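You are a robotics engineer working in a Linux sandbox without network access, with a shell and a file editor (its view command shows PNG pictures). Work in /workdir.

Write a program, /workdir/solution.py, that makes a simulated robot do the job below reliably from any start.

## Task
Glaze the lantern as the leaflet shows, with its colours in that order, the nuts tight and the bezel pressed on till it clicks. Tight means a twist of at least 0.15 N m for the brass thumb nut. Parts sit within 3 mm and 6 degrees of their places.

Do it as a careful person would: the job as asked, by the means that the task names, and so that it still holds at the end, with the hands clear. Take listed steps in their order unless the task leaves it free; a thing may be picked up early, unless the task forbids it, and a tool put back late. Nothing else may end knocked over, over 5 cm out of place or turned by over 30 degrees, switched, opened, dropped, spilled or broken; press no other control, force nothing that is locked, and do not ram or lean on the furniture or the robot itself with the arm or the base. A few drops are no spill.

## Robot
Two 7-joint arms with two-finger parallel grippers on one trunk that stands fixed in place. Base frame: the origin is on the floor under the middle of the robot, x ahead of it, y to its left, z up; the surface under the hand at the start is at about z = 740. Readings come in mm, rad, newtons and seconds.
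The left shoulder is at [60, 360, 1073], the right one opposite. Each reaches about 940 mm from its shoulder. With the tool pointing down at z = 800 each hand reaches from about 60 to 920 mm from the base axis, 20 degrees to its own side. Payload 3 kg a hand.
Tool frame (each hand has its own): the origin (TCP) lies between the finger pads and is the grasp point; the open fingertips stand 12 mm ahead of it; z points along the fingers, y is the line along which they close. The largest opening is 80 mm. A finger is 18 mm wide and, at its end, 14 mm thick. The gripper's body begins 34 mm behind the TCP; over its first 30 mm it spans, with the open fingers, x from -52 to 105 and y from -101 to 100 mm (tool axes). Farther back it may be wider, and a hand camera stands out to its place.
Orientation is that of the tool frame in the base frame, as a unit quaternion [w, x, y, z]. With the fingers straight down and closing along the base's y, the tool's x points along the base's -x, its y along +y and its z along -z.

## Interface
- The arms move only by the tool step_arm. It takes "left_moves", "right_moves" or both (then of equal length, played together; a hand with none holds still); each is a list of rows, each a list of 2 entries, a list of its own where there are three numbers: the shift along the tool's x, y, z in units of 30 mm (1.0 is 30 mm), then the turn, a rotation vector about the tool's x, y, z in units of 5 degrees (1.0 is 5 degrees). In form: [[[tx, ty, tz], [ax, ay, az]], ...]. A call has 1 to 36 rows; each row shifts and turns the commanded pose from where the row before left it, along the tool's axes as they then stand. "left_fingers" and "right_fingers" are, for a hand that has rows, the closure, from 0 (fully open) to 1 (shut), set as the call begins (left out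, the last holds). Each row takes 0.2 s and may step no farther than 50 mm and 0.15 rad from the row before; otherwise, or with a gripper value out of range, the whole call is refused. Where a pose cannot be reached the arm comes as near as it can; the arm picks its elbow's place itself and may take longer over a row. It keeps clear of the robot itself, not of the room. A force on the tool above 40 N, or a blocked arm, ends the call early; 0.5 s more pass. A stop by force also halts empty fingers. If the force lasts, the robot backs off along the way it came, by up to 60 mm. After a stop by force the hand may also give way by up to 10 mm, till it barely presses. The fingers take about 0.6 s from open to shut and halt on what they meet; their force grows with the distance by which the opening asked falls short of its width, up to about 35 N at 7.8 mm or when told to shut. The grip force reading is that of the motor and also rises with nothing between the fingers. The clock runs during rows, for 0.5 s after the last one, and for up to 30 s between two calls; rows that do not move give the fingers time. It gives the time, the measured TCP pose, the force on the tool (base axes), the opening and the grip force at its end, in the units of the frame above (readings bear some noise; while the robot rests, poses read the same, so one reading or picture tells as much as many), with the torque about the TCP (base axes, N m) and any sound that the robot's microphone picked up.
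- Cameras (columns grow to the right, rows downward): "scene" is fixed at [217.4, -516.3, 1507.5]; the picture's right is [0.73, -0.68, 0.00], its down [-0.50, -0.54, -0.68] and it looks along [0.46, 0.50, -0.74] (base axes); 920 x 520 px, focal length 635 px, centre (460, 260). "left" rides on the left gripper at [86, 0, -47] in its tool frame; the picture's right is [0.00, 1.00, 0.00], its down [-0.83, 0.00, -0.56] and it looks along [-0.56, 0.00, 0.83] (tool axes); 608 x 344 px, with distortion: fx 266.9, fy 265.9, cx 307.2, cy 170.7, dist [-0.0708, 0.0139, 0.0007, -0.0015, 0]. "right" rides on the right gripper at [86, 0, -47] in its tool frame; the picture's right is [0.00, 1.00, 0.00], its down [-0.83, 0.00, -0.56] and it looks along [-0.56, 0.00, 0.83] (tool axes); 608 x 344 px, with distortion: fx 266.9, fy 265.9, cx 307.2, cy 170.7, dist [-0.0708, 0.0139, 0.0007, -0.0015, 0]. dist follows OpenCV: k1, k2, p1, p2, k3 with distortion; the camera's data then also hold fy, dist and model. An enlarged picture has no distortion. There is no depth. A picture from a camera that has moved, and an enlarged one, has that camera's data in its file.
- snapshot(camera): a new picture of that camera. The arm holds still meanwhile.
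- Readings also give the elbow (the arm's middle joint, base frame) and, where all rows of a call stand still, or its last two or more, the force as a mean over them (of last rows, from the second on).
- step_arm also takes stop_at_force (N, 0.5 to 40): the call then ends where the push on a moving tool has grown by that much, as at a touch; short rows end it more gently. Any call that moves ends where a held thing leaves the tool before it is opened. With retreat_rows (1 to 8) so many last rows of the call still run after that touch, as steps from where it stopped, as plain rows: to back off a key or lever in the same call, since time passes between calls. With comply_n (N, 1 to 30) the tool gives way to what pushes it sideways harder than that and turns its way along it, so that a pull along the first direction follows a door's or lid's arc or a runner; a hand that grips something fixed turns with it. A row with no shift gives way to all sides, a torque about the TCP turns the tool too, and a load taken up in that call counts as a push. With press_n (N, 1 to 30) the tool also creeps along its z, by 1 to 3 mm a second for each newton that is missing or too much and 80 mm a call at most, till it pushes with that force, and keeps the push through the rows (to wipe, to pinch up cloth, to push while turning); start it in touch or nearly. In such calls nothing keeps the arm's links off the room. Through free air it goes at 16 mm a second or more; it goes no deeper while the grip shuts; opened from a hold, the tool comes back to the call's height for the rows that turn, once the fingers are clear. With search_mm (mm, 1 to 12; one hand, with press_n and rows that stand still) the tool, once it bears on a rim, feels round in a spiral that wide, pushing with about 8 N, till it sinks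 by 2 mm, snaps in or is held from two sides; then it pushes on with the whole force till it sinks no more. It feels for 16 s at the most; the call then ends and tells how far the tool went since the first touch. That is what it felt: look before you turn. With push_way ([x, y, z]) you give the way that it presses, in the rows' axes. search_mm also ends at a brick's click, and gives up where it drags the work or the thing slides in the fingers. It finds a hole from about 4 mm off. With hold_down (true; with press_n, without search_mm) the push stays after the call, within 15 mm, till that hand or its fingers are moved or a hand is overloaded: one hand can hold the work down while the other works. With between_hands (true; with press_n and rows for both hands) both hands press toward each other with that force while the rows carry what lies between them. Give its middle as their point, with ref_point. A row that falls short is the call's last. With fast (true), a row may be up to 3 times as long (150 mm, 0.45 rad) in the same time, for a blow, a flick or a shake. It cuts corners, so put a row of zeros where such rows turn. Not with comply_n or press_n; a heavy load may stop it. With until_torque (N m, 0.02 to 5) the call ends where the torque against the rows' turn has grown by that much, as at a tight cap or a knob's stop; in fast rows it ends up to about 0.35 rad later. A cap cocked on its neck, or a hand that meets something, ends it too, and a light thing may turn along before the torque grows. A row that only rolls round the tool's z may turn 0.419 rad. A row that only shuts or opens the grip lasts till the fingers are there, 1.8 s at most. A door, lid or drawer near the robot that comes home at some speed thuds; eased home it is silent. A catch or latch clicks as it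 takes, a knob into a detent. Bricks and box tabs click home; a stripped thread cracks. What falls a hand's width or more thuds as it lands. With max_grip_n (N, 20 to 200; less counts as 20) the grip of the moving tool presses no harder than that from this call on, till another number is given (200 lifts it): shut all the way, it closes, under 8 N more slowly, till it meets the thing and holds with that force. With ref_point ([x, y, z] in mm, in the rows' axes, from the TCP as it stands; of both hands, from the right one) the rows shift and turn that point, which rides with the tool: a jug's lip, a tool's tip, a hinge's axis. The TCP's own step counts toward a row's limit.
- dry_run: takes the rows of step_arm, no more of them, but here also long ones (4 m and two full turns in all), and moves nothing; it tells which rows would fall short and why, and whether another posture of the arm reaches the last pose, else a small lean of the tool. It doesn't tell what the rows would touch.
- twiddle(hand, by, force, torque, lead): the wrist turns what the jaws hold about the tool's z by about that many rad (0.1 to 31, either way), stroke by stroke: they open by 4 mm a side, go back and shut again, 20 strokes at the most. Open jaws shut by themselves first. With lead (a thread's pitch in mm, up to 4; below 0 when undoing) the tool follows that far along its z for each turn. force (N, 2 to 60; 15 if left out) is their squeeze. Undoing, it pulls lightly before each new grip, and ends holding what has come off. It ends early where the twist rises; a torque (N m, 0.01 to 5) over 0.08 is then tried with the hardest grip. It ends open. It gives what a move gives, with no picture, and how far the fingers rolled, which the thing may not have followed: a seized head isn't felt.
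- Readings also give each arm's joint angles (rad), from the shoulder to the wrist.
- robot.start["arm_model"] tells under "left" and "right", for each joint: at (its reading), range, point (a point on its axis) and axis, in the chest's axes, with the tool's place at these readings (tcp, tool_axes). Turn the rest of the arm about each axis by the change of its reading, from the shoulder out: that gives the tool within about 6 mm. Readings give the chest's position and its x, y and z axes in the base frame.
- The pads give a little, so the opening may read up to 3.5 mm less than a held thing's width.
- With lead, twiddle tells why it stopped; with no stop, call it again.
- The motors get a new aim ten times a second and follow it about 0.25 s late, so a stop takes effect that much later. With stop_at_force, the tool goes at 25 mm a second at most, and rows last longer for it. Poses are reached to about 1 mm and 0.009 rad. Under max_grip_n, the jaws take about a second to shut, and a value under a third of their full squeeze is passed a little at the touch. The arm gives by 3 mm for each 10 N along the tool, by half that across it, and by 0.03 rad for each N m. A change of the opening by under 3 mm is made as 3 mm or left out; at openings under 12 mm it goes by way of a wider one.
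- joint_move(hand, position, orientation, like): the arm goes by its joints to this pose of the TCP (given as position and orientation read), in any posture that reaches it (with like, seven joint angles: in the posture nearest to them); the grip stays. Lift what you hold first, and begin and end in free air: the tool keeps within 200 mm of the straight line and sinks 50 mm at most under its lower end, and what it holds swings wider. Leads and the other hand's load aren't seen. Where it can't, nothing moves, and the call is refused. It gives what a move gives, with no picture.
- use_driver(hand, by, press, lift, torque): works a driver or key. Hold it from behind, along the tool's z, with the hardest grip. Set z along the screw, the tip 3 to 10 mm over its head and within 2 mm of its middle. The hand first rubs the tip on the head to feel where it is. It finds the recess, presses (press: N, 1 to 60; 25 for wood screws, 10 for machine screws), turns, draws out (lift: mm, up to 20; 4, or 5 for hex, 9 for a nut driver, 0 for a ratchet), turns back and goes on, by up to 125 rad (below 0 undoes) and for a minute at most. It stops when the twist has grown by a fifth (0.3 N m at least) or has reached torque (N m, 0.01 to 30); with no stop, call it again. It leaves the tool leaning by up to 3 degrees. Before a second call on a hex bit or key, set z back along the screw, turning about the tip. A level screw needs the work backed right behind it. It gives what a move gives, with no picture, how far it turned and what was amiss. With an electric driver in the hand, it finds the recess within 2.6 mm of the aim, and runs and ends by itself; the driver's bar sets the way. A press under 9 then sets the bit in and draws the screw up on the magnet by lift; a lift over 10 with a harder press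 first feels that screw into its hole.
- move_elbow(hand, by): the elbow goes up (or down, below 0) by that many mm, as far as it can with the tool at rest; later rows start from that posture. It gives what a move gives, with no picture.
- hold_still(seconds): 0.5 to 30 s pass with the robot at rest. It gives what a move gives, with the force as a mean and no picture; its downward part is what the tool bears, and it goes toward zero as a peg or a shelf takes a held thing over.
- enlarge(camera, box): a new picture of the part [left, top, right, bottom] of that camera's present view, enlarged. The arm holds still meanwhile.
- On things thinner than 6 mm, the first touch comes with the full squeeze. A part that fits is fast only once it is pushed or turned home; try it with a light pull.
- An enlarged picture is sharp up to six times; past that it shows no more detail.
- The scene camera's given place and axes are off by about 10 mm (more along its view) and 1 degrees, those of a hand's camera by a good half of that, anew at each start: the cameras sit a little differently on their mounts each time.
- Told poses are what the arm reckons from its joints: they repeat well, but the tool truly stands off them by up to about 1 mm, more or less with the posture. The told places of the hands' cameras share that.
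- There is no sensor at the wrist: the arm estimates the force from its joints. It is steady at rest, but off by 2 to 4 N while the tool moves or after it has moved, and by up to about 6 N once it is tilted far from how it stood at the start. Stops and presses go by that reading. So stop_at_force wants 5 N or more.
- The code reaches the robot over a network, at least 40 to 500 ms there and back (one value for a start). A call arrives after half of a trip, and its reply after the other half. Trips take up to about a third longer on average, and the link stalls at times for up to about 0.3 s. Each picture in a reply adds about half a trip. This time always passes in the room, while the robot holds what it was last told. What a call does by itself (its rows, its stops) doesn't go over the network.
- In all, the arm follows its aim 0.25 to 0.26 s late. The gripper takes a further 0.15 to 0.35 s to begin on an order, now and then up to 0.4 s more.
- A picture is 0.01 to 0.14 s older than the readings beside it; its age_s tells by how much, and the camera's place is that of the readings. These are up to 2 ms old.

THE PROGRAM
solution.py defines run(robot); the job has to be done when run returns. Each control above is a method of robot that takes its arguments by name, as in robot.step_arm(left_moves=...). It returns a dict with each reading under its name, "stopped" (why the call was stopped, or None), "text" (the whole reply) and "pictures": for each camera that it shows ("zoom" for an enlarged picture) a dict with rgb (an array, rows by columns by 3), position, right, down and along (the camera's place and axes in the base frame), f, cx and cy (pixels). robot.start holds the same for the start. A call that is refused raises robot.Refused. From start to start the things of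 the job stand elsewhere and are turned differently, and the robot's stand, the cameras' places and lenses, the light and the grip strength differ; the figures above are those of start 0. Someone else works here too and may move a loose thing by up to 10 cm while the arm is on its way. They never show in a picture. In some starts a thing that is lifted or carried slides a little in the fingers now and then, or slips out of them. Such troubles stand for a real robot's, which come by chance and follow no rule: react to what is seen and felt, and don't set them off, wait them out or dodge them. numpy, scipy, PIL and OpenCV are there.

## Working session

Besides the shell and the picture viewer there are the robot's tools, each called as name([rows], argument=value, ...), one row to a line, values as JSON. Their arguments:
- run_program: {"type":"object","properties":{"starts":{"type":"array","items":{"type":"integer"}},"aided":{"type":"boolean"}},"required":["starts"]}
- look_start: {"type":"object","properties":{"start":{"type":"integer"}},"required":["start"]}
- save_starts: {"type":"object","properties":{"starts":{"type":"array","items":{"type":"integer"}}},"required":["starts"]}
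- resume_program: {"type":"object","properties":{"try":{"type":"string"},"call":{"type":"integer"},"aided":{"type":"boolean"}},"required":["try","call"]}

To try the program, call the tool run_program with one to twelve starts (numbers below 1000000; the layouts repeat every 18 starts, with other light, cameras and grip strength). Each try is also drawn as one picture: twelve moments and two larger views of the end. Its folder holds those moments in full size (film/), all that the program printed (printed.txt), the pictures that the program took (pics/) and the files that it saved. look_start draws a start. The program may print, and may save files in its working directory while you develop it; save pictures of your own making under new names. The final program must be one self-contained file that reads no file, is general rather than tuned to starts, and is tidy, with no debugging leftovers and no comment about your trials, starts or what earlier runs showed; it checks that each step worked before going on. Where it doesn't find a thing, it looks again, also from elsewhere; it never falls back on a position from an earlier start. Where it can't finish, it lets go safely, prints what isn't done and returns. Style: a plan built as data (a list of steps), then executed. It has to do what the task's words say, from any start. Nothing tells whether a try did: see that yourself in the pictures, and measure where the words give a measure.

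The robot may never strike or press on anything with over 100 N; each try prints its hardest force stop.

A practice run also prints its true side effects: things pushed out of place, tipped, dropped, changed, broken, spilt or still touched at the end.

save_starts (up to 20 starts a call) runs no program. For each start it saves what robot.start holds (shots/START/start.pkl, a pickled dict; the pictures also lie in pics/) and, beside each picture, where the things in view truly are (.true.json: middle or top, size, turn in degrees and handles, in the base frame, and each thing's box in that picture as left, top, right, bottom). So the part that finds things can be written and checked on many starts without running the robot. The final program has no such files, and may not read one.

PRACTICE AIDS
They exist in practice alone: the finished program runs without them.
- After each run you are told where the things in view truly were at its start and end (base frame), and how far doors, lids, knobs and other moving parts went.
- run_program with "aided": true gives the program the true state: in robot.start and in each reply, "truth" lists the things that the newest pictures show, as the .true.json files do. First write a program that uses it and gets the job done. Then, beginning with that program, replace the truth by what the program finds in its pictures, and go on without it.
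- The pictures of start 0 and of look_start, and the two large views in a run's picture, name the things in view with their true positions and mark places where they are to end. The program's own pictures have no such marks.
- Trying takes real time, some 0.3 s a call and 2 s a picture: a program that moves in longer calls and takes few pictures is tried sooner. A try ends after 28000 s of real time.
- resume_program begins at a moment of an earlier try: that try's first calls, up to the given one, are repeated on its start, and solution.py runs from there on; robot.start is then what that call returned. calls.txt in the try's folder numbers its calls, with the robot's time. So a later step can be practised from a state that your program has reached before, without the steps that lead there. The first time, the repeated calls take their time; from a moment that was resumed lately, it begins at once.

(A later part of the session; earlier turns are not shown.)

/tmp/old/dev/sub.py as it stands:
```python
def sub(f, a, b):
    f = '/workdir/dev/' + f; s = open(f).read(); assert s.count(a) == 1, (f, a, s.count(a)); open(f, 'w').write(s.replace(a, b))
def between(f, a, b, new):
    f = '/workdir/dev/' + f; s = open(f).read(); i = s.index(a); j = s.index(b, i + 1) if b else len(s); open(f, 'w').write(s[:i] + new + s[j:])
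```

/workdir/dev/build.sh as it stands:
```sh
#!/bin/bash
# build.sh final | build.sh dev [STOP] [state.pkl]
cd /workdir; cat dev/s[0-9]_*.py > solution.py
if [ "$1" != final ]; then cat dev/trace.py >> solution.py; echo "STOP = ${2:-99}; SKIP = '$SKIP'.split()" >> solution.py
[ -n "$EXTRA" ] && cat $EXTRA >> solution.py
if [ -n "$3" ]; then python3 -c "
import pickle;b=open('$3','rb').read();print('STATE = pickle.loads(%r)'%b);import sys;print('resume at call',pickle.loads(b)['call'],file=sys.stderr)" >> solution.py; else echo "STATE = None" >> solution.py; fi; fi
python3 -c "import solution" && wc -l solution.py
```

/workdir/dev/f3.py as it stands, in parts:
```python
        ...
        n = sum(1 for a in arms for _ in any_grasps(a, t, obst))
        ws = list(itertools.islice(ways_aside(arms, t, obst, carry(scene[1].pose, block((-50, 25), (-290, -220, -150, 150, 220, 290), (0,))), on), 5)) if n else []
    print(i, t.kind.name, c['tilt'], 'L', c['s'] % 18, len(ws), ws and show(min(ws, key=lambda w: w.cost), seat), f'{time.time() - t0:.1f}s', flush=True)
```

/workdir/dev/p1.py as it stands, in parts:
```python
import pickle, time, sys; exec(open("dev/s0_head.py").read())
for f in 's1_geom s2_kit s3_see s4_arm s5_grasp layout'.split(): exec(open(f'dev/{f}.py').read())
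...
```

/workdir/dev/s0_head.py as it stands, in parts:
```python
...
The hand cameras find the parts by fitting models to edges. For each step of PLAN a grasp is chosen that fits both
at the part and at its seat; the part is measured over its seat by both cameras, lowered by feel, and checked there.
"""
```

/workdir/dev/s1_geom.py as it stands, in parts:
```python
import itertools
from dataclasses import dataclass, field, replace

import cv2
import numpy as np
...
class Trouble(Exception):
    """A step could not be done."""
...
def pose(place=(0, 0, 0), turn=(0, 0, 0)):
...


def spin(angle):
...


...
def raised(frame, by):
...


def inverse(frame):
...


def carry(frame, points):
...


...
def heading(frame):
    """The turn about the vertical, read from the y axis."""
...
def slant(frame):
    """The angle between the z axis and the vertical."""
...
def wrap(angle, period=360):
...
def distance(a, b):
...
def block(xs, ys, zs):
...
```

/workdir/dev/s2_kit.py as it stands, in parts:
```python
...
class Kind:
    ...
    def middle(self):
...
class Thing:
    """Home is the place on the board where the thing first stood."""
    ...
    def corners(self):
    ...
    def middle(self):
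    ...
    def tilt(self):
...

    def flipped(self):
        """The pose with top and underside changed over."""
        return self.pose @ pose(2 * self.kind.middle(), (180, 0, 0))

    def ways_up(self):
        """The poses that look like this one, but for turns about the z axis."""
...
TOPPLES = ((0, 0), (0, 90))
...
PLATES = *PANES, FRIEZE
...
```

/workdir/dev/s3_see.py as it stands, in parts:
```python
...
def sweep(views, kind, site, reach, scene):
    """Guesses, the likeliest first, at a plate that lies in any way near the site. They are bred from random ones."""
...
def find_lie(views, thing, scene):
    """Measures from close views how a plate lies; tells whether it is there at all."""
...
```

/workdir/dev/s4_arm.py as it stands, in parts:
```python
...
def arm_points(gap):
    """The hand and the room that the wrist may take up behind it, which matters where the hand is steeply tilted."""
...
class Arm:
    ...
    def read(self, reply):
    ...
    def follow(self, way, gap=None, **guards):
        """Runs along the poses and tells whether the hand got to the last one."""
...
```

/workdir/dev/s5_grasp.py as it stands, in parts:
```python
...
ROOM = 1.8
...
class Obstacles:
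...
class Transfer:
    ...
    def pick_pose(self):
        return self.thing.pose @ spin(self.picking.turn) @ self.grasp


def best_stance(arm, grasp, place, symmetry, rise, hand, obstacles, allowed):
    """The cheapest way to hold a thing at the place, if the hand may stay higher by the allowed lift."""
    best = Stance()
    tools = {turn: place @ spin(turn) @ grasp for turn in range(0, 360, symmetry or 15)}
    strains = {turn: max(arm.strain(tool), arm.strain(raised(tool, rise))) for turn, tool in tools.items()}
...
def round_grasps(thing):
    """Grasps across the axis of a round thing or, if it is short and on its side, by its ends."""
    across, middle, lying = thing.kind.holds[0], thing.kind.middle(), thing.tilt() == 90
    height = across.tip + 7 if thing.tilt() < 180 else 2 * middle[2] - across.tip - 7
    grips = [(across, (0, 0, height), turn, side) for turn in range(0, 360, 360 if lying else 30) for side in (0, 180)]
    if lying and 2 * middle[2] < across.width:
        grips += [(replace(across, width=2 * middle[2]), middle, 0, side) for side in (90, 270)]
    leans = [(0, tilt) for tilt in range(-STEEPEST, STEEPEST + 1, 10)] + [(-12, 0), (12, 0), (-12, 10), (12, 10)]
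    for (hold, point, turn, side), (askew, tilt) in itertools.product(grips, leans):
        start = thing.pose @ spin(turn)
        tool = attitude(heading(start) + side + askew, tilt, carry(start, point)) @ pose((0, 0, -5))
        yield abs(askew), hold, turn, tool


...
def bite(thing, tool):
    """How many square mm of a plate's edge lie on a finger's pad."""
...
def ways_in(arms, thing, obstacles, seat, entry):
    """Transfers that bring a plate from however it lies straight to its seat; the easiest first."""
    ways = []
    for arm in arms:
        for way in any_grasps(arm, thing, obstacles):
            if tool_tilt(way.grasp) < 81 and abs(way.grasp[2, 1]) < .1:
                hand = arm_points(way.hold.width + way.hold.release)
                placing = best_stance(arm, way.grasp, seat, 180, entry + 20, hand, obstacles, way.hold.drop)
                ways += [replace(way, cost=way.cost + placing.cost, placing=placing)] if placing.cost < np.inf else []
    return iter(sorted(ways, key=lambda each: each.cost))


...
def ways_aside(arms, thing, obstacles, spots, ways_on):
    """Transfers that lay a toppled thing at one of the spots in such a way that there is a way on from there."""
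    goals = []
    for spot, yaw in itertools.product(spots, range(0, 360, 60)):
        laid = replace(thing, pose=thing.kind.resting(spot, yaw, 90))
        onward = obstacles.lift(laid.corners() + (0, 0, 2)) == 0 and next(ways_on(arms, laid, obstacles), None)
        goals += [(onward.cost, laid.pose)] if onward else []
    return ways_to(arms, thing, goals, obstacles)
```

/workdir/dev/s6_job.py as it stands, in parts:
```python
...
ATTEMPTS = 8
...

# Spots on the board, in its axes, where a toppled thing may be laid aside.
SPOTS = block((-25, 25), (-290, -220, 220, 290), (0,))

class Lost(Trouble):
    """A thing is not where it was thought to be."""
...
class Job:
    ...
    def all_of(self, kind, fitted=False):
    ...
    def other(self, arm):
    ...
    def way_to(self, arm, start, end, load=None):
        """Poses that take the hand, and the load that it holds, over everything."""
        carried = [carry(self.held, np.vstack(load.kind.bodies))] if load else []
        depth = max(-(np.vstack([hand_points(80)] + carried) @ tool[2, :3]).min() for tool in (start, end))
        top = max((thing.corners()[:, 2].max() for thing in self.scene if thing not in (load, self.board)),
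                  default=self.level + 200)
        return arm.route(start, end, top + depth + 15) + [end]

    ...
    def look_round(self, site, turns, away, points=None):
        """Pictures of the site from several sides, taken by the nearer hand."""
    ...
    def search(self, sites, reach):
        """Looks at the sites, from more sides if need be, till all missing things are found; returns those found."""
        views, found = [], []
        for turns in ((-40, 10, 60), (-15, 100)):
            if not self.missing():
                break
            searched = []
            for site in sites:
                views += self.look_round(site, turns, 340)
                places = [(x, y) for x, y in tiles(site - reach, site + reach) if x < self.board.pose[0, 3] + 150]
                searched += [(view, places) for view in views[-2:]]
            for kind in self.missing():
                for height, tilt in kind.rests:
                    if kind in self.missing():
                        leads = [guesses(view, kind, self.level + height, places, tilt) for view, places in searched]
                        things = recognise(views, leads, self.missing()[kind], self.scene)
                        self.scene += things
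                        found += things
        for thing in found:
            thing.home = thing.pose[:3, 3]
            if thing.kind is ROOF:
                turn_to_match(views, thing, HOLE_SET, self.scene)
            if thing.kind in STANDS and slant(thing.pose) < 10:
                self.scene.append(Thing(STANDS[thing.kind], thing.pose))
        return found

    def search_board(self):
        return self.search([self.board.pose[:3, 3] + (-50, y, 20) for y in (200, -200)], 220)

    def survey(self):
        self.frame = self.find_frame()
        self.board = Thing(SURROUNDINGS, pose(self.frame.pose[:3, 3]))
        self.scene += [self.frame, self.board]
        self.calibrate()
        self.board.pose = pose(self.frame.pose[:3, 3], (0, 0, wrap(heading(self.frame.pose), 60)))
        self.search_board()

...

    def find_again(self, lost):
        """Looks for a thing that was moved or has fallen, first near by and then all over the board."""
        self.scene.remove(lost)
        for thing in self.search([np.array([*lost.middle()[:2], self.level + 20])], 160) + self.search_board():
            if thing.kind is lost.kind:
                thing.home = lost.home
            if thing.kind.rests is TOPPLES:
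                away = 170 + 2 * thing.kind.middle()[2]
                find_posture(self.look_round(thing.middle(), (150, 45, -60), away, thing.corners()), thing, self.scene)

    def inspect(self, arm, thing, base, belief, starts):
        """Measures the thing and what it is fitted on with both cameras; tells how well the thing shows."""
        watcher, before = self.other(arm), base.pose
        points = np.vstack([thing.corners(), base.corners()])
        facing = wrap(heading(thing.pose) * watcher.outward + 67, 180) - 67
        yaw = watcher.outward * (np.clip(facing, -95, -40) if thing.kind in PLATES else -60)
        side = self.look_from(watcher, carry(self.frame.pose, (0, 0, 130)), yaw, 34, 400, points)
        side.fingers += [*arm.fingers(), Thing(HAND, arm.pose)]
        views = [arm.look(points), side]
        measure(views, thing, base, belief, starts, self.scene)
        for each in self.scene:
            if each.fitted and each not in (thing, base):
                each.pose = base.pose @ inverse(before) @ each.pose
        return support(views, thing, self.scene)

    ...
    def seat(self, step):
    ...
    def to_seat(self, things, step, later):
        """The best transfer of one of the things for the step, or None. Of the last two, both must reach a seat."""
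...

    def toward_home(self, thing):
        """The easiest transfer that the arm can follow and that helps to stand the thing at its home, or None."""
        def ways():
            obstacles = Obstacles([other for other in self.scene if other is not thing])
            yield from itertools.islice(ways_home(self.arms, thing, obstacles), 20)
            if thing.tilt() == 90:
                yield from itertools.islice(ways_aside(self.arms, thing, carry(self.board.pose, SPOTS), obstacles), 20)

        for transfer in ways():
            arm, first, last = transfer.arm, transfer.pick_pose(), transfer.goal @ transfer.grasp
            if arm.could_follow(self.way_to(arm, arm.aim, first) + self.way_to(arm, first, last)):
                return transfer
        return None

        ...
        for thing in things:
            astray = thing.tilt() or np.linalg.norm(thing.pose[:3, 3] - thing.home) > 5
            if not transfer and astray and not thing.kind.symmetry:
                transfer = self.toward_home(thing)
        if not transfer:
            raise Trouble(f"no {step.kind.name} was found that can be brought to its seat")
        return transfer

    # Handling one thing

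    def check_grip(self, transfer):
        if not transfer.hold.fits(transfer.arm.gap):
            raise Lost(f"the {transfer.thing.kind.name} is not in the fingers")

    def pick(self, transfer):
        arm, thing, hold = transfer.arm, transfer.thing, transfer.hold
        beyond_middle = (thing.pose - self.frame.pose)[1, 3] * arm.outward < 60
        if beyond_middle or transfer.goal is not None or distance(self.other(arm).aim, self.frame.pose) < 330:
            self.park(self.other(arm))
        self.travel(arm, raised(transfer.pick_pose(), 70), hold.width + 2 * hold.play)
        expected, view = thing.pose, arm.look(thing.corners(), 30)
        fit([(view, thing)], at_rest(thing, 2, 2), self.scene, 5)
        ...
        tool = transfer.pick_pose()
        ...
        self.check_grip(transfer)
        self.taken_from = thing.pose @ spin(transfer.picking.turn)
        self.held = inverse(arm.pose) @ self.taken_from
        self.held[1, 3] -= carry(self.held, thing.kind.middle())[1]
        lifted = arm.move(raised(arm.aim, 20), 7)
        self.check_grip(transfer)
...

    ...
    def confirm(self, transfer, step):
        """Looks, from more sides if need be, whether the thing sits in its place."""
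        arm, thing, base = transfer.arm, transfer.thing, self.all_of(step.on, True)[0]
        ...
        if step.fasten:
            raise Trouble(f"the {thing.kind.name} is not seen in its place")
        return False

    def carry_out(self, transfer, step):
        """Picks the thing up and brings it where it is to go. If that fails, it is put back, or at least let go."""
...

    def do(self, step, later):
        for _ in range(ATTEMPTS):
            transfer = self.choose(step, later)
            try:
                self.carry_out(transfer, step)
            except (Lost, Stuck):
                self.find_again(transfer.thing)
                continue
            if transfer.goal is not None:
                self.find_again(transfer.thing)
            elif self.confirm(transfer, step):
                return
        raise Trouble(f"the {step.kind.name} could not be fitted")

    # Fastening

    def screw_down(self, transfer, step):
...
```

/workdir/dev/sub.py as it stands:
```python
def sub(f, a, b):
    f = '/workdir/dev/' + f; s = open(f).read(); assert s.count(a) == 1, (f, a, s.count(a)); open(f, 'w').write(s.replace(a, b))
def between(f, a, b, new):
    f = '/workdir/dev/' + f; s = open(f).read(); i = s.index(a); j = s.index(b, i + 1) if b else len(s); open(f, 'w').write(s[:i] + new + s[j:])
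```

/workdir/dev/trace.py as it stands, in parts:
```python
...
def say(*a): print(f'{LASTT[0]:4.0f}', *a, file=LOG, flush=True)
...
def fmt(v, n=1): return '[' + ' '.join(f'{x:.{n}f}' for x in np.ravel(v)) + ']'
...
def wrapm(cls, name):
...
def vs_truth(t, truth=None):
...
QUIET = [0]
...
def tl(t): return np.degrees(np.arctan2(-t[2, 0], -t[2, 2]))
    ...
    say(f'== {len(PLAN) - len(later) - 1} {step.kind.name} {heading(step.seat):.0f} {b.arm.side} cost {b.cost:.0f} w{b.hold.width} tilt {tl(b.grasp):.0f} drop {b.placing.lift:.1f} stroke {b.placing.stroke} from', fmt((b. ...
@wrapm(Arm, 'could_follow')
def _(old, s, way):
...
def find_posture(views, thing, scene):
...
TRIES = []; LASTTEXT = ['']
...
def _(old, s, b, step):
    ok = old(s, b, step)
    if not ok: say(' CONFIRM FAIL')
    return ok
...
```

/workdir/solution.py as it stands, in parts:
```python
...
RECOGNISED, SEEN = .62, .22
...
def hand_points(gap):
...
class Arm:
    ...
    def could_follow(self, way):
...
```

```bash
cd /workdir; python3 - <<'EOF'
exec(open('/workdir/dev/sub.py').read())
sub('s5_grasp.py', '''        goals += [(onward.cost, laid.pose)] if onward else []''', '''        if onward:
            goals += [(onward.cost, laid.pose @ spin(turn)) for turn in range(0, 360, thing.kind.symmetry or 360)]''')
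sub('f3.py', "block((-50, 25), (-290, -220, -150, 150, 220, 290), (0,))", "block((-50, -10, 30), (-290, -220, -150, 150, 220, 290), (0,))")
EOF
(python3 dev/f3.py 0 > /tmp/f0.txt & python3 dev/f3.py 1 > /tmp/f1.txt; wait); sort -n /tmp/f0.txt /tmp/f1.txt
```

```text
0 blue pane 71 L 0 51 l c127 w60 bite 37 lift 0.0 pick y-0 t-1 -> y-60 t70 drop 57 2.3s
1 orange pane 116 L 0 16 r c136 w60 bite 41 lift 0.0 pick y-161 t3 -> y180 t-60 drop 60 2.6s
2 green pane 107 L 0 5 l c178 w60 bite 54 lift 2.9 pick y-76 t17 -> y180 t0 to [-45 238 -10] 36.8s
6 blue pane 85 L 2 5 l c150 w70 bite 53 lift 3.1 pick y-92 t-12 -> y-150 t10 to [-39 268 -10] 37.0s
7 orange pane 72 L 2 60 r c130 w60 bite 23 lift 0.0 pick y1 t12 -> y-180 t-60 drop 54 1.6s
12 blue pane 71 L 3 109 l c127 w60 bite 37 lift 0.0 pick y180 t-1 -> y-60 t70 drop 57 2.9s
13 orange pane 90 L 3 5 l c161 w70 bite 57 lift 0.0 pick y-7 t-0 -> y-90 t15 to [5 290 -7] 39.9s
15 frieze 113 L 3 6 r c86 w60 bite 16 lift 4.7 pick y-178 t-53 -> y-0 t60 drop 24 0.9s
16 frieze 87 L 3 6 r c81 w60 bite 7 lift 6.1 pick y103 t17 -> y180 t-70 drop 22 1.5s
18 blue pane 71 L 5 108 l c127 w60 bite 37 lift 0.0 pick y180 t-1 -> y-60 t70 drop 57 2.5s
20 green pane 71 L 5 25 r c129 w60 bite 27 lift 0.0 pick y180 t-26 -> y60 t45 drop 54 2.9s
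25 orange pane 90 L 8 5 l c177 w70 bite 42 lift 0.0 pick y177 t-55 -> y-90 t25 to [7 290 -7] 35.3s
26 green pane 113 L 8 9 r c132 w60 bite 20 lift 3.8 pick y-8 t-31 -> y60 t35 drop 53 2.8s
28 frieze 90 L 8 5 r c90 w30 bite 54 lift 4.4 pick y-93 t12 -> y90 t0 to [30 290 -81] 43.9s
30 blue pane 90 L 10 82 l c134 w60 bite 21 lift 3.7 pick y-140 t-30 -> y-60 t60 drop 54 4.1s
34 frieze 90 L 10 10 r c76 w60 bite 13 lift 4.6 pick y4 t-31 -> y0 t55 drop 21 1.2s
35 frieze 90 L 10 9 r c76 w60 bite 21 lift 1.5 pick y-0 t41 -> y-180 t-45 drop 22 1.0s
36 blue pane 90 L 11 3 l c145 w60 bite 8 lift 5.8 pick y166 t-10 -> y-60 t80 drop 57 2.5s
37 orange pane 81 L 11 6 l c142 w60 bite 33 lift 0.7 pick y166 t11 -> y180 t-70 drop 60 2.5s
39 frieze 93 L 11 56 l c74 w60 bite 35 lift 2.2 pick y178 t-18 -> y-0 t75 drop 28 1.6s
41 frieze 93 L 11 0 [] 4.8s
42 blue pane 72 L 12 30 l c127 w60 bite 37 lift 0.0 pick y-0 t-2 -> y-60 t70 drop 57 2.0s
43 orange pane 75 L 12 48 r c131 w60 bite 30 lift 0.0 pick y154 t9 -> y-180 t-65 drop 57 2.6s
44 green pane 90 L 12 2 r c189 w60 bite 4 lift 6.1 pick y-180 t-45 -> y60 t45 drop 66 2.3s
46 frieze 116 L 12 6 l c85 w60 bite 22 lift 3.9 pick y-180 t-57 -> y0 t60 drop 26 1.3s
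```

```bash
cd /workdir; cat > /tmp/e.py <<'EOF'
exec(open('/workdir/dev/sub.py').read())
sub('s0_head.py', 'the part is measured over its seat by both cameras, lowered by feel, and checked there.\n', 'the part is measured over its seat by both cameras, lowered by feel, and checked there.\nA part that has been moved or has fallen is looked for again and taken up as it lies.\n')
sub('s1_geom.py', 'from dataclasses import dataclass, field, replace\n', 'from dataclasses import dataclass, field, replace\nfrom functools import partial\n')
sub('s6_job.py', '''SPOTS = block((-25, 25), (-290, -220, 220, 290), (0,))''', '''SPOTS = block((-50, -10, 30), (-290, -220, -150, 150, 220, 290), (0,))''')
sub('s6_job.py', '''
# Spots on the board''', '''
# Turns from the arm's bearing for the views of a search, for further ones, and for those from close by.
SEARCH_TURNS, FURTHER_TURNS, CLOSE_TURNS = (-40, 10, 60), (-15, 100), (150, 45, -60)

# Spots on the board''')
sub('s6_job.py', 'for turns in ((-40, 10, 60), (-15, 100)):', 'for turns in (SEARCH_TURNS, FURTHER_TURNS):')
sub('s6_job.py', 'np.vstack([hand_points(80)] + carried)', 'np.vstack([arm_points(80)] + carried)')
sub('s6_job.py', '''    def search_board(self):
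        return self.search([self.board.pose[:3, 3] + (-50, y, 20) for y in (200, -200)], 220)
''', '''    def halves(self):
        return [self.board.pose[:3, 3] + (-50, y, 20) for y in (200, -200)]
''')
sub('s6_job.py', '''wrap(heading(self.frame.pose), 60)))
        self.search_board()''', '''wrap(heading(self.frame.pose), 60)))
        self.search(self.halves(), 220)''')
between('s6_job.py', '    def find_again(', '    def inspect(', '''    def find_plate(self, kind, sites):
        """Looks at one site after the other for a plate that may lie in any way, and measures it from close by."""
        for site in sites:
            views = self.look_round(site, SEARCH_TURNS, 340)
            for thing in sweep(views, kind, site + (0, 0, 25), (200, 220, 60), self.scene)[:1]:
                around = thing.middle() + block((-45, 45), (-45, 45), (-10, 30))
                if find_lie(self.look_round(thing.middle(), CLOSE_TURNS, 230, around), thing, self.scene):
                    self.scene.append(thing)
                    return

    def find_again(self, lost):
        """Looks for a thing that was moved or has fallen, first near by and then all over the board."""
        self.scene.remove(lost)
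        near_by = [np.array([*lost.middle()[:2], self.level + 20])]
        if lost.kind in PLATES:
            self.find_plate(lost.kind, near_by + self.halves())
            return
        for thing in self.search(near_by, 160) + self.search(self.halves(), 220):
            if thing.kind is lost.kind:
                thing.home = lost.home
            if thing.kind.rests is TOPPLES:
                away = 170 + 2 * thing.kind.middle()[2]
                find_posture(self.look_round(thing.middle(), CLOSE_TURNS, away, thing.corners()), thing, self.scene)

''')
between('s6_job.py', '    def toward_home(', '    # Handling one thing', '''    def ways_out(self, thing, step):
        """Transfers for a thing that lies awkwardly: a plate goes to its seat, a round thing home, or either aside."""
        obstacles = Obstacles([other for other in self.scene if other is not thing])
        ways_on = partial(ways_in, seat=self.seat(step), entry=step.entry) if thing.kind in PLATES else ways_home

        def cost(way_up):
            return next((way.cost for way in ways_on(self.arms, replace(thing, pose=way_up), obstacles)), np.inf)

        thing.pose = min(thing.ways_up(), key=cost)
        yield from itertools.islice(ways_on(self.arms, thing, obstacles), 20)
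        if thing.tilt() == 90:
            spots = carry(self.board.pose, SPOTS)
            yield from itertools.islice(ways_aside(self.arms, thing, obstacles, spots, ways_on), 20)

    def rescue(self, things, step):
        """The easiest way out for one of the things that the arm can follow, or None."""
        for thing in things:
            for transfer in self.ways_out(thing, step):
                arm, first, last = transfer.arm, transfer.pick_pose(), transfer.place_pose(self.seat(step))
                if arm.could_follow(self.way_to(arm, arm.aim, first) + self.way_to(arm, first, last)):
                    return transfer
        return None

    def choose(self, step, later):
        """A transfer for the step. What has toppled is seen to first."""
        if not self.all_of(step.kind):
            self.search(self.halves(), 220)
        toppled = [thing for thing in self.all_of(step.kind) if thing.tilt()]
        upright = [thing for thing in self.all_of(step.kind) if not thing.tilt()]
        transfer = self.rescue(toppled, step)
        if upright and not transfer:
            transfer = self.to_seat(upright, step, later) or self.rescue(filter(Thing.astray, upright), step)
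        if not transfer:
            raise Trouble(f"no {step.kind.name} was found that can be brought to its seat")
        return transfer

''')
sub('s2_kit.py', '''    def flipped(self):''', '''    def astray(self):
        """Whether it may help to take the thing up in another way than by its usual holds."""
        return self.kind in PLATES or not self.kind.symmetry and np.linalg.norm(self.pose[:3, 3] - self.home) > 5

    def flipped(self):''')
sub('s5_grasp.py', '''        return self.thing.pose @ spin(self.picking.turn) @ self.grasp
''', '''        return self.thing.pose @ spin(self.picking.turn) @ self.grasp

    def place_pose(self, seat):
        if self.goal is not None:
            return self.goal @ self.grasp
        return raised(seat @ spin(self.placing.turn) @ self.grasp, self.placing.lift)
''')
sub('s6_job.py', '''        if beyond_middle or transfer.goal is not None or distance(self.other(arm).aim, self.frame.pose) < 330:''',
'''        rescuing = thing.tilt() or transfer.goal is not None
        if beyond_middle or rescuing or distance(self.other(arm).aim, self.frame.pose) < 330:''')
sub('s6_job.py', '''        self.taken_from = thing.pose @ spin(transfer.picking.turn)
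        self.held = inverse(arm.pose) @ self.taken_from
        self.held[1, 3] -= carry(self.held, thing.kind.middle())[1]
''', '''        self.held = inverse(arm.pose) @ thing.pose @ spin(transfer.picking.turn)
        self.held[1, 3] -= carry(self.held, thing.middle_of_kind)[1]
        self.taken_from = arm.pose @ self.held
'''.replace('thing.middle_of_kind', 'thing.kind.middle()'))
sub('s6_job.py', '''        """Looks, from more sides if need be, whether the thing sits in its place."""''', '''        """Looks, from more sides if need be, whether the thing is fitted; tells whether it is seen at the seat at all."""''')
sub('s6_job.py', '''            raise Trouble(f"the {thing.kind.name} is not seen in its place")
        return False''', '''            raise Trouble(f"the {thing.kind.name} is not seen in its place")
        return shown > SEEN''')
between('s6_job.py', '    def do(self', '    # Fastening', '''    def do(self, step, later):
        for _ in range(ATTEMPTS):
            transfer = self.choose(step, later)
            thing = transfer.thing
            try:
                self.carry_out(transfer, step)
                at_seat = transfer.goal is None
            except (Lost, Stuck):
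                at_seat = not step.fasten and np.hypot(*(thing.pose - self.seat(step))[:2, 3]) < 10
            if not (at_seat and self.confirm(transfer, step)):
                self.find_again(thing)
            if thing.fitted:
                return
        raise Trouble(f"the {step.kind.name} could not be fitted")

''')
EOF
python3 /tmp/e.py; head -8 dev/s0_head.py; grep -n "^import\|^from" dev/s[01]*.py; dev/build.sh final; awk 'length > 120 {print FILENAME": "FNR}' solution.py; grep -n "search_board\|toward_home" solution.py dev/trace.py
```

```text
"""Glazes the lantern: candle, chimney, six panes, six friezes, roof, three nuts, roundel and bezel.

The hand cameras find the parts by fitting models to edges. For each step of PLAN a grasp is chosen that fits both
at the part and at its seat; the part is measured over its seat by both cameras, lowered by feel, and checked there.
A part that has been moved or has fallen is looked for again and taken up as it lies.
"""
dev/s1_geom.py:1:import itertools
dev/s1_geom.py:2:from dataclasses import dataclass, field, replace
dev/s1_geom.py:3:from functools import partial
dev/s1_geom.py:5:import cv2
dev/s1_geom.py:6:import numpy as np
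dev/s1_geom.py:7:from scipy.linalg import block_diag
dev/s1_geom.py:8:from scipy.ndimage import map_coordinates
dev/s1_geom.py:9:from scipy.spatial import ConvexHull
dev/s1_geom.py:10:from scipy.spatial.transform import Rotation
1619 solution.py
solution.py: 1473
```

```bash
cd /workdir; cat > /tmp/e.py <<'EOF'
exec(open('/workdir/dev/sub.py').read())
sub('s6_job.py', '''"""Looks, from more sides if need be, whether the thing is fitted; tells whether it is seen at the seat at all."""''', '''"""Looks, from more sides if need be, whether the thing is fitted; tells whether it is near its seat at all."""''')
sub('s5_grasp.py', '''                hand = arm_points(way.hold.width + way.hold.release)
                placing = best_stance(arm, way.grasp, seat, 180, entry + 20, hand, obstacles, way.hold.drop)
''', '''                hand, tool = arm_points(way.hold.width + way.hold.release), way.pick_pose()
                sunk = way.grasp @ inverse(tool) @ raised(tool, -ROOM)
                placing = best_stance(arm, sunk, seat, 180, entry + 20, hand, obstacles, way.hold.drop)
''')
sub('trace.py', '''@wrapm(Arm, 'could_follow')''', '''_sw = sweep
def sweep(views, kind, site, reach, scene):
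    r = _sw(views, kind, site, reach, scene); say(' sweep', [v.n for v in views], len(r), r and fmt(r[0].middle() - JOB.frame.pose[:3, 3], 0)); return r
_fl = find_lie
def find_lie(views, thing, scene):
    QUIET[0] = 1; TRIES.clear(); ok = _fl(views, thing, scene); QUIET[0] = 0
    say(' LIE', thing.kind.name, ok, f'slant {slant(thing.pose):.0f} at', fmt(thing.middle() - JOB.frame.pose[:3, 3]), fmt(TRIES, 2), vs_truth(thing)); return ok
@wrapm(Job, 'rescue')
def _(old, s, things, step):
    t0 = time.time(); things = list(things); w = old(s, things, step)
    if things: say(' RESCUE', f'{time.time() - t0:.0f}s', w and w.thing.kind in PLATES and f'bite {bite(w.thing, raised(w.pick_pose(), -2.4))} lift {w.picking.lift:.1f} pick y{heading(w.pick_pose()):.0f} t{tl(w.pick_pose()):.0f} -> y{heading(w.place_pose(s.seat(step))):.0f} t{tl(w.place_pose(s.seat(step))):.0f}')
    return w
@wrapm(Arm, 'could_follow')''')
sub('trace.py', '''    if not ok: say(' CONFIRM FAIL')''', '''    if not b.thing.fitted: say(' CONFIRM FAIL', ok)''')
EOF
python3 /tmp/e.py; cat > dev/x5.py <<'EOF'
# exercise: let some plates fall on purpose, and recover them
def EXTRA(robot):
    global RNG, DROPS; RNG = np.random.default_rng(int(robot.start['pictures']['left']['rgb'].sum()) % 100000)
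    DROPS = [FULL[i] for i in list(2 + RNG.permutation(6)[:3]) + list(8 + RNG.permutation(6)[:2])]
_insert = Job.insert
def insert(s, b, step):
    if not any(step is d for d in DROPS): return _insert(s, b, step)
    DROPS[:] = [d for d in DROPS if d is not step]
    arm = b.arm; end = raised(s.seat(step) @ spin(b.placing.turn) @ inverse(s.held), step.entry + 14)
    way = s.way_to(arm, arm.aim, end, b.thing); k = RNG.choice([1, 2, 2, 3, 3, 4, 4])
    arm.follow(way[:k]); arm.follow(way[k:k + 3], b.hold.width + 6); say(' DROP', b.thing.kind.name, k)
    raise Lost('dropped on purpose')
Job.insert = insert
EOF
EXTRA=dev/x5.py dev/build.sh dev 14
```

```text
1768 solution.py
```

run_program(starts=[270,272,275,281], aided=true)

```text
start 270: the program ran to its end; ended at 461 s after 229 calls; force stops 0; side effects: none; picture: runs/027_start270/film.png
truly, at the start (base frame, mm): battery candle middle [750.0, 200.0, 805.0], turned 0.0 degrees; glass chimney middle [842.0, 180.0, 807.0], turned 0.0 degrees; orange lantern pane middle [670.0, 205.0, 795.0], turned -90.0 degrees; leaded frieze middle [670.0, -405.0, 775.0], turned -90.0 degrees; green lantern pane middle [670.0, 25.0, 795.0], turned -90.0 degrees; leaded frieze middle [670.0, -225.0, 775.0], turned -90.0 degrees; blue lantern pane middle [670.0, 115.0, 795.0], turned -90.0 degrees; leaded frieze middle [670.0, -315.0, 775.0], turned -90.0 degrees; orange lantern pane middle [605.0, 115.0, 795.0], turned -90.0 degrees; leaded frieze middle [605.0, -315.0, 775.0], turned -90.0 degrees; green lantern pane middle [605.0, 205.0, 795.0], turned -90.0 degrees; leaded frieze middle [605.0, -405.0, 775.0], turned -90.0 degrees; blue lantern pane middle [605.0, 25.0, 795.0], turned -90.0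 degrees; leaded frieze middle [605.0, -225.0, 775.0], turned -90.0 degrees; lantern roof middle [798.0, -345.0, 779.0], turned -90.0 degrees; red glass roundel middle [750.0, 100.0, 780.0], turned 0.0 degrees
truly, at the end (base frame, mm): battery candle middle [770.0, -100.0, 819.0], turned -1.0 degrees; glass chimney middle [770.0, -100.0, 821.0], turned 0.0 degrees; orange lantern pane middle [710.0, -100.0, 809.0], turned -90.0 degrees; leaded frieze middle [670.0, -405.0, 775.0], turned -90.0 degrees; green lantern pane middle [740.0, -153.0, 809.0], turned -30.0 degrees; leaded frieze middle [670.0, -225.0, 775.0], turned -90.0 degrees; blue lantern pane middle [800.0, -153.0, 809.0], turned -150.0 degrees; leaded frieze middle [670.0, -315.0, 775.0], turned -90.0 degrees; orange lantern pane middle [830.0, -100.0, 809.0], turned -90.0 degrees; leaded frieze middle [605.0, -315.0, 775.0], turned -90.0 degrees; green lantern pane middle [801.0, -48.0, 809.0], turned 151.0 degrees; leaded frieze middle [605.0, -405.0, 775.0], turned -90.0 degrees; blue lantern pane middle [663.0, -13.0, 775.0], turned -97.0 degrees; leaded frieze middle [605.0, -225.0, 775.0], turned -90.0 degrees; lantern roof middle [798.0, -345.0, 779.0], turned -90.0 degrees; red glass roundel middle [750.0, 100.0, 780.0], turned 0.0 degrees
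Stopped: no blue pane was found that can be brought to its seat. Not fitted: blue pane, frieze, frieze, frieze, frieze, frieze, frieze, roof, nut, nut, nut, roundel, bezel.

start 272: the program ran to its end; ended at 931 s after 394 calls; force stops 3, the hardest at 40 N; side effects: none; picture: runs/027_start272/film.png
truly, at the start (base frame, mm): battery candle middle [750.0, 150.0, 805.0], turned 0.0 degrees; glass chimney middle [842.0, 130.0, 807.0], turned 0.0 degrees; orange lantern pane middle [670.0, 155.0, 795.0], turned -90.0 degrees; leaded frieze middle [670.0, -455.0, 775.0], turned -90.0 degrees; green lantern pane middle [670.0, -25.0, 795.0], turned -90.0 degrees; leaded frieze middle [670.0, -275.0, 775.0], turned -90.0 degrees; blue lantern pane middle [670.0, 65.0, 795.0], turned -90.0 degrees; leaded frieze middle [670.0, -365.0, 775.0], turned -90.0 degrees; orange lantern pane middle [605.0, 65.0, 795.0], turned -90.0 degrees; leaded frieze middle [605.0, -365.0, 775.0], turned -90.0 degrees; green lantern pane middle [605.0, 155.0, 795.0], turned -90.0 degrees; leaded frieze middle [605.0, -455.0, 775.0], turned -90.0 degrees; blue lantern pane middle [605.0, -25.0, 795.0], turned -90.0 degrees; leaded frieze middle [605.0, -275.0, 775.0], turned -90.0 degrees; lantern roof middle [798.0, -395.0, 779.0], turned -90.0 degrees; red glass roundel middle [750.0, 50.0, 780.0], turned 0.0 degrees
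truly, at the end (base frame, mm): battery candle middle [771.0, -150.0, 819.0], turned 0.0 degrees; glass chimney middle [771.0, -149.0, 821.0], turned 2.0 degrees; orange lantern pane middle [830.0, -150.0, 809.0], turned -90.0 degrees; leaded frieze middle [670.0, -455.0, 775.0], turned -90.0 degrees; green lantern pane middle [740.0, -203.0, 809.0], turned -30.0 degrees; leaded frieze middle [670.0, -275.0, 775.0], turned -90.0 degrees; blue lantern pane middle [670.0, 65.0, 795.0], turned -90.0 degrees; leaded frieze middle [670.0, -365.0, 775.0], turned -90.0 degrees; orange lantern pane middle [710.0, -150.0, 809.0], turned -90.0 degrees; leaded frieze middle [605.0, -365.0, 775.0], turned -90.0 degrees; green lantern pane middle [799.0, 142.0, 761.0], turned 90.0 degrees; leaded frieze middle [605.0, -455.0, 775.0], turned -90.0 degrees; blue lantern pane middle [800.0, -203.0, 809.0], turned -150.0 degrees; leaded frieze middle [605.0, -275.0, 775.0], turned -90.0 degrees; lantern roof middle [798.0, -395.0, 779.0], turned -90.0 degrees; red glass roundel middle [750.0, 50.0, 780.0], turned 0.0 degrees
Stopped: the green pane could not be fitted. Not fitted: green pane, blue pane, frieze, frieze, frieze, frieze, frieze, frieze, roof, nut, nut, nut, roundel, bezel.

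start 275: the program ran to its end; ended at 920 s after 418 calls; force stops 1, the hardest at 40 N; side effects: none; picture: runs/027_start275/film.png
truly, at the start (base frame, mm): battery candle middle [750.0, 100.0, 805.0], turned 0.0 degrees; glass chimney middle [842.0, 80.0, 807.0], turned 0.0 degrees; orange lantern pane middle [670.0, 105.0, 795.0], turned -90.0 degrees; leaded frieze middle [670.0, -505.0, 775.0], turned -90.0 degrees; green lantern pane middle [670.0, -75.0, 795.0], turned -90.0 degrees; leaded frieze middle [670.0, -325.0, 775.0], turned -90.0 degrees; blue lantern pane middle [670.0, 15.0, 795.0], turned -90.0 degrees; leaded frieze middle [670.0, -415.0, 775.0], turned -90.0 degrees; orange lantern pane middle [605.0, 15.0, 795.0], turned -90.0 degrees; leaded frieze middle [605.0, -415.0, 775.0], turned -90.0 degrees; green lantern pane middle [605.0, 105.0, 795.0], turned -90.0 degrees; leaded frieze middle [605.0, -505.0, 775.0], turned -90.0 degrees; blue lantern pane middle [605.0, -75.0, 795.0], turned -90.0 degrees; leaded frieze middle [605.0, -325.0, 775.0], turned -90.0 degrees; lantern roof middle [798.0, -445.0, 779.0], turned -90.0 degrees; red glass roundel middle [750.0, 0.0, 780.0], turned 0.0 degrees
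truly, at the end (base frame, mm): battery candle middle [771.0, -200.0, 819.0], turned 45.0 degrees; glass chimney middle [770.0, -199.0, 821.0], turned 30.0 degrees; orange lantern pane middle [710.0, -200.0, 809.0], turned 90.0 degrees; leaded frieze middle [670.0, -505.0, 775.0], turned -90.0 degrees; green lantern pane middle [656.0, -99.0, 774.0], turned -154.0 degrees; leaded frieze middle [670.0, -325.0, 775.0], turned -90.0 degrees; blue lantern pane middle [800.0, -252.0, 809.0], turned -150.0 degrees; leaded frieze middle [670.0, -415.0, 775.0], turned -90.0 degrees; orange lantern pane middle [801.0, 89.0, 761.0], turned 90.0 degrees; leaded frieze middle [605.0, -415.0, 775.0], turned -90.0 degrees; green lantern pane middle [740.0, -253.0, 809.0], turned -30.0 degrees; leaded frieze middle [605.0, -505.0, 775.0], turned -90.0 degrees; blue lantern pane middle [605.0, -75.0, 795.0], turned -90.0 degrees; leaded frieze middle [605.0, -325.0, 775.0], turned -90.0 degrees; lantern roof middle [798.0, -445.0, 779.0], turned -90.0 degrees; red glass roundel middle [750.0, 0.0, 780.0], turned 0.0 degrees
Stopped: the orange pane could not be fitted. Not fitted: orange pane, green pane, blue pane, frieze, frieze, frieze, frieze, frieze, frieze, roof, nut, nut, nut, roundel, bezel.

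start 281: the program ran to its end; ended at 495 s after 192 calls; force stops 0; side effects: none; picture: runs/027_start281/film.png
truly, at the start (base frame, mm): battery candle middle [750.0, 250.0, 805.0], turned 0.0 degrees; glass chimney middle [842.0, 230.0, 807.0], turned 0.0 degrees; orange lantern pane middle [670.0, 255.0, 795.0], turned -90.0 degrees; leaded frieze middle [670.0, -355.0, 775.0], turned -90.0 degrees; green lantern pane middle [670.0, 75.0, 795.0], turned -90.0 degrees; leaded frieze middle [670.0, -175.0, 775.0], turned -90.0 degrees; blue lantern pane middle [670.0, 165.0, 795.0], turned -90.0 degrees; leaded frieze middle [670.0, -265.0, 775.0], turned -90.0 degrees; orange lantern pane middle [605.0, 165.0, 795.0], turned -90.0 degrees; leaded frieze middle [605.0, -265.0, 775.0], turned -90.0 degrees; green lantern pane middle [605.0, 255.0, 795.0], turned -90.0 degrees; leaded frieze middle [605.0, -355.0, 775.0], turned -90.0 degrees; blue lantern pane middle [605.0, 75.0, 795.0], turned -90.0 degrees; leaded frieze middle [605.0, -175.0, 775.0], turned -90.0 degrees; lantern roof middle [798.0, -295.0, 779.0], turned -90.0 degrees; red glass roundel middle [750.0, 150.0, 780.0], turned 0.0 degrees
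truly, at the end (base frame, mm): battery candle middle [771.0, -50.0, 819.0], turned 31.0 degrees; glass chimney middle [770.0, -51.0, 821.0], turned 0.0 degrees; orange lantern pane middle [723.0, 199.0, 773.0], turned -88.0 degrees; leaded frieze middle [670.0, -355.0, 775.0], turned -90.0 degrees; green lantern pane middle [707.0, 75.0, 769.0], turned -90.0 degrees; leaded frieze middle [670.0, -175.0, 775.0], turned -90.0 degrees; blue lantern pane middle [670.0, 165.0, 795.0], turned -90.0 degrees; leaded frieze middle [670.0, -265.0, 775.0], turned -90.0 degrees; orange lantern pane middle [709.0, -50.0, 809.0], turned -90.0 degrees; leaded frieze middle [605.0, -265.0, 775.0], turned -90.0 degrees; green lantern pane middle [740.0, -103.0, 809.0], turned -31.0 degrees; leaded frieze middle [605.0, -355.0, 775.0], turned -90.0 degrees; blue lantern pane middle [800.0, -103.0, 809.0], turned -150.0 degrees; leaded frieze middle [605.0, -175.0, 775.0], turned -90.0 degrees; lantern roof middle [798.0, -295.0, 779.0], turned -90.0 degrees; red glass roundel middle [753.0, 151.0, 780.0], turned 0.0 degrees
Stopped: no orange pane was found that can be brought to its seat. Not fitted: orange pane, green pane, blue pane, frieze, frieze, frieze, frieze, frieze, frieze, roof, nut, nut, nut, roundel, bezel.
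```

```bash
cd /workdir; for s in 270 281; do echo "#### $s"; grep -v "^ *[0-9]*    \(\.\|sup\|elbow\)" runs/027_start$s/log.txt | sed -n '/== 2 /,$p' | cut -c1-170; done
```

```text
#### 270
 140 == 2 orange pane 180 left cost 14 w3 tilt 10 drop 3.7 stroke 0 from [-100 305] call 69 wall 328
 150  pick d [0.1 0.0 0.0 -0.0 0.0 -0.2] true-est [0.6 1.8 -0.2]
 155  hover v30 sup 0.63 d [1.6 -0.5 0.9 0.7 -0.1 -1.0] base d [-0.3 0.0 -0.4 -0.1] at [768.9 -101.3 760.4 -0.1] true-est [1.3 1.1 -0.5]
 165  check v32 sup 0.62 d [-0.5 0.0 -0.4 -0.0 -0.0 0.1] base d [0.5 0.1 -0.0 -0.1] at [769.4 -101.2 760.3 -0.2] true-est [1.2 1.2 0.1]
 165 == 3 green pane -120 right cost 2 w3 tilt 0 drop 0.0 stroke 0 from [-100 125] call 85 wall 395
 180  pick d [0.0 1.0 0.1 -0.0 -0.0 -0.5] true-est [0.3 0.2 0.1]
 188  hover v35 sup 0.58 d [-0.9 -0.9 1.6 0.4 -0.0 -0.6] base d [1.2 0.0 -0.0 0.2] at [770.6 -101.2 760.3 -0.0] true-est [-1.3 1.2 -1.4]
 198  check v37 sup 0.67 d [0.0 0.0 -0.2 -0.0 0.0 0.0] base d [0.1 0.3 0.1 0.2] at [770.7 -100.9 760.4 0.2] true-est [-0.3 0.7 -0.1]
 198 == 4 blue pane -60 right cost 1 w3 tilt 0 drop 0.0 stroke 0 from [-166 124] call 103 wall 473
 214  pick d [-0.1 0.2 0.0 -0.0 -0.0 -0.4] true-est [0.3 1.3 -0.9]
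 216    HEARD ['heard: thud']
 216  DROP blue pane 3
 219  LOOK 
 232  sweep [39, 40, 41] 18 [-109 89 18]
 252  sweep [42, 43, 44] 18 [-107 89 16]
 252  LIE blue pane True slant 90 at [-107.4 88.4 14.9] [0.74 0.73 0.72 0.73 0.79] true-est [-0.3 0.5 -0.4] tilt 90
 252    dry l False left hand would fall short: row 13, 14, 15, 16, 18, 19, 23 (row 13: the arm would meet the other arm; short by 10.0 mm and 0.035 rad; another posture 
 252    dry l False left hand would fall short: row 14, 15, 16, 18, 19, 23 (row 14: the arm would meet the other arm; short by 36.0 mm and 0.105 rad; another posture of t
 252  RESCUE 62s None
 252 == 4 blue pane -60 right cost 1 w3 tilt 0 drop 0.0 stroke 0 from [-101 214] call 132 wall 617
 291  pick d [0.3 1.3 0.1 -0.0 -0.0 -0.7] true-est [0.2 0.2 -0.0]
 298  hover v47 sup 0.54 d [-0.4 0.5 0.9 -0.0 -0.2 -0.2] base d [-0.2 0.5 0.1 0.0] at [770.5 -100.4 760.5 0.2] true-est [0.1 -0.3 -1.5]
 308  check v49 sup 0.67 d [-0.3 -0.0 -0.3 -0.0 -0.0 0.0] base d [-0.2 0.4 -0.2 -0.0] at [770.3 -100.0 760.3 0.2] true-est [-0.8 -0.5 -0.2]
 308 == 5 orange pane -0 right cost 44 w3 tilt 20 drop 14.7 stroke 0 from [-166 213] call 148 wall 680
 321  pick d [0.2 1.4 0.2 -0.0 0.0 -0.6] true-est [0.3 0.6 -0.2]
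 324    HEARD ['heard: thud']
 324  DROP orange pane 2
 327  LOOK 
 339  sweep [51, 52, 53] 18 [-109 242 20]
 353  sweep [54, 55, 56] 18 [-108 242 17]
 353  LIE orange pane True slant 90 at [-108.0 241.7 15.2] [0.75 0.75 0.75 0.74 0.79] true-est [0.7 1.3 -0.5] tilt 90
 353    dry l True 
 353  RESCUE 6s bite 16 lift 5.1 pick y160 t30 -> y-180 t-60
 353 == 5 orange pane -0 left cost 153 w60.0 tilt -60 drop 54.5 stroke 0 from [-141 254] call 175 wall 742
 372  pick d [-0.0 0.1 -1.3 0.1 -0.0 0.0] true-est [1.9 0.8 -0.5] tilt 90
 379  hover v59 sup 0.58 d [2.9 -1.6 2.1 -1.4 -1.1 0.2] base d [-0.7 -0.9 0.2 -0.5] at [769.7 -100.9 760.5 -0.3] true-est [1.3 1.0 -1.0] tilt 2
 386  check v61 sup 0.56 d [1.2 -0.0 -0.2 0.0 0.0 0.1] base d [-0.3 -0.6 -0.1 -0.0] at [769.4 -101.5 760.3 -0.3] true-est [1.0 1.2 -0.3]
 386 == 6 green pane 60 right cost 18 w3 tilt 10 drop 3.7 stroke 0 from [-165 304] call 192 wall 799
 404  pick d [0.7 1.4 0.1 -0.0 -0.0 -0.5] true-est [0.2 0.9 -0.2]
 413  hover v64 sup 0.57 d [-0.6 1.0 0.4 0.3 -0.4 -1.9] base d [1.2 2.0 0.2 0.5] at [770.6 -99.5 760.5 0.2] true-est [-0.6 -1.3 -0.6]
 424  check v66 sup 0.77 d [-0.5 0.0 0.1 -0.0 -0.0 0.1] base d [-0.0 0.4 0.2 0.1] at [770.6 -99.0 760.8 0.2] true-est [0.0 -1.5 -0.7]
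 424    dry l False left hand would fall short: row 5, 6, 7 (row 5: the arm would meet the other arm; short by 24.0 mm and 0.052 rad; another posture of the arm reaches t
 424    dry l False left hand would fall short: row 5, 6, 7 (row 5: the arm would meet the other arm; short by 22.0 mm and 0.035 rad; another posture of the arm reaches t
 424    dry l False left hand would fall short: row 5, 6, 7 (row 5: the arm would meet the other arm; short by 16.0 mm and 0.017 rad; another posture of the arm reaches t
 424    dry l False left hand would fall short: row 5, 6, 7 (row 5: the arm would meet the other arm; short by 12.0 mm and 0.035 rad; another posture of the arm reaches t
 424    dry l False left hand would fall short: row 5, 6, 7 (row 5: the arm would meet the other arm; short by 12.0 mm and 0.035 rad; another posture of the arm reaches t
 424    dry l False left hand would fall short: row 5, 6, 7 (row 5: the arm would meet the other arm; short by 24.0 mm and 0.052 rad; another posture of the arm reaches t
 424    dry l False left hand would fall short: row 5, 6, 7 (row 5: the arm would meet the other arm; short by 22.0 mm and 0.035 rad; another posture of the arm reaches t
 424    dry l False left hand would fall short: row 5, 6, 7 (row 5: the arm would meet the other arm; short by 12.0 mm and 0.035 rad; another posture of the arm reaches t
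 424    dry l False left hand would fall short: row 5, 6, 7 (row 5: the arm would meet the other arm; short by 16.0 mm and 0.017 rad; another posture of the arm reaches t
 424    dry l False left hand would fall short: row 5, 6, 7 (row 5: the arm would meet the other arm; short by 12.0 mm and 0.035 rad; another posture of the arm reaches t
 424    dry l False left hand would fall short: row 5, 6, 7, 25, 29 (row 5: the arm would meet the other arm; short by 12.0 mm and 0.035 rad; another posture of the arm r
 424    dry l False left hand would fall short: row 6, 7, 15 (row 6: the arm would meet the other arm; short by 35.0 mm and 0.052 rad; another posture of the arm reaches 
 424    dry l False left hand would fall short: row 5, 6, 7 (row 5: the arm would meet the other arm; short by 20.0 mm and 0.035 rad; another posture of the arm reaches t
 424    dry l False left hand would fall short: row 5, 6, 7 (row 5: the arm would meet the other arm; short by 20.0 mm and 0.035 rad; another posture of the arm reaches t
 424    dry l False left hand would fall short: row 6, 7, 15 (row 6: the arm would meet the other arm; short by 34.0 mm and 0.052 rad; another posture of the arm reaches 
 424  RESCUE 69s None
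 461 END wall 952
#### 281
 159 == 2 orange pane 180 left cost 1 w3 tilt 0 drop 0.4 stroke 0 from [-99 305] call 67 wall 349
 171  pick d [-0.1 0.1 0.0 -0.0 0.0 0.1] true-est [0.5 1.5 1.1]
 174    HEARD ['heard: thud']
 174  DROP orange pane 3
 178  LOOK 
 192  sweep [29, 30, 31] 18 [-47 250 16]
 206  sweep [32, 33, 34] 18 [-46 248 14]
 206  LIE orange pane True slant 90 at [-46.3 248.4 13.4] [0.71 0.70 0.71 0.70 0.73] true-est [0.2 1.0 1.0] tilt 90
 206  RESCUE 35s None
 206 == 2 orange pane 180 left cost 1 w3 tilt 0 drop 0.4 stroke 0 from [-164 215] call 90 wall 458
 248  pick d [-0.7 0.9 -0.1 -0.0 0.0 -0.2] true-est [0.6 0.8 1.0]
 255  hover v37 sup 0.46 d [0.5 0.3 0.5 0.3 0.1 -0.8] base d [0.0 0.6 0.1 -0.1] at [769.1 -50.9 758.7 0.1] true-est [1.7 1.0 0.6]
 267  check v39 sup 0.55 d [0.1 0.0 -0.2 0.0 -0.0 -0.0] base d [0.1 0.2 0.1 -0.1] at [769.3 -50.7 758.8 0.1] true-est [0.5 1.0 1.5]
 267 == 3 green pane -120 right cost 2 w3 tilt 0 drop 0.4 stroke 0 from [-99 125] call 106 wall 563
 286  pick d [-1.0 2.0 0.1 -0.0 0.0 -0.8] true-est [1.1 -0.8 1.3]
 288  DROP green pane 1
 292  LOOK 
 306  sweep [41, 42, 43] 18 [-64 125 12]
 321  sweep [44, 45, 46] 18 [-63 124 11]
 321  LIE green pane True slant 77 at [-63.0 124.2 8.6] [0.67 0.67 0.68 0.67 0.75] true-est [-0.2 1.5 1.6] tilt 103
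 321  RESCUE 13s None
 321 == 3 green pane -120 left cost 21 w3 tilt 10 drop 4.1 stroke 0 from [-165 303] call 130 wall 655
 349  pick d [-0.5 0.7 -0.1 -0.0 -0.0 0.4] true-est [0.8 1.5 1.5]
 356  hover v49 sup 0.51 d [1.1 -0.2 0.9 -0.1 0.3 1.1] base d [-0.2 -0.9 -0.3 -0.0] at [769.1 -51.6 758.5 0.1] true-est [0.6 1.7 0.4]
 370  check v51 sup 0.49 d [0.2 -0.0 0.1 -0.0 0.0 -0.1] base d [0.1 -0.0 0.0 -0.1] at [769.1 -51.6 758.5 -0.0] true-est [1.3 1.3 1.4]
 370 == 4 blue pane -60 right cost 6 w3 tilt 0 drop 0.4 stroke 0 from [-164 125] call 147 wall 728
 389  pick d [-1.1 1.1 0.1 -0.0 -0.0 -0.1] true-est [1.0 0.2 0.7]
 390    HEARD ['heard: thud']
 392  DROP blue pane 3
 395  LOOK 
 409  sweep [53, 54, 55] 18 [-208 123 0]
 425  sweep [56, 57, 58] 18 [-207 123 -0]
 425  LIE blue pane True slant 62 at [-207.7 123.0 -3.0] [0.69 0.69 0.69 0.68 0.77] true-est [0.5 1.7 1.5] tilt 117
 425    dry l True 
 425  RESCUE 8s bite 15 lift 4.9 pick y0 t-2 -> y-60 t60
 425 == 4 blue pane -60 left cost 136 w60.0 tilt 60 drop 53.7 stroke 0 from [-239 123] call 173 wall 802
 441  pick d [-0.1 -0.5 0.4 0.2 0.0 0.0] true-est [0.2 2.2 1.2] tilt 117
 452  hover v61 sup 0.64 d [-1.4 0.8 -2.3 0.4 2.7 0.4] base d [0.1 -0.7 0.0 -0.1] at [769.3 -52.3 758.6 -0.1] true-est [-0.1 3.1 1.1] tilt 177
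 463  check v63 sup 0.34 d [-0.1 0.0 2.2 0.0 -0.0 0.0] base d [0.6 0.6 0.5 -0.1] at [769.8 -51.7 759.0 -0.2] true-est [0.6 1.8 -0.8] tilt 180
 463  RESCUE 21s None
 494 END wall 918
```

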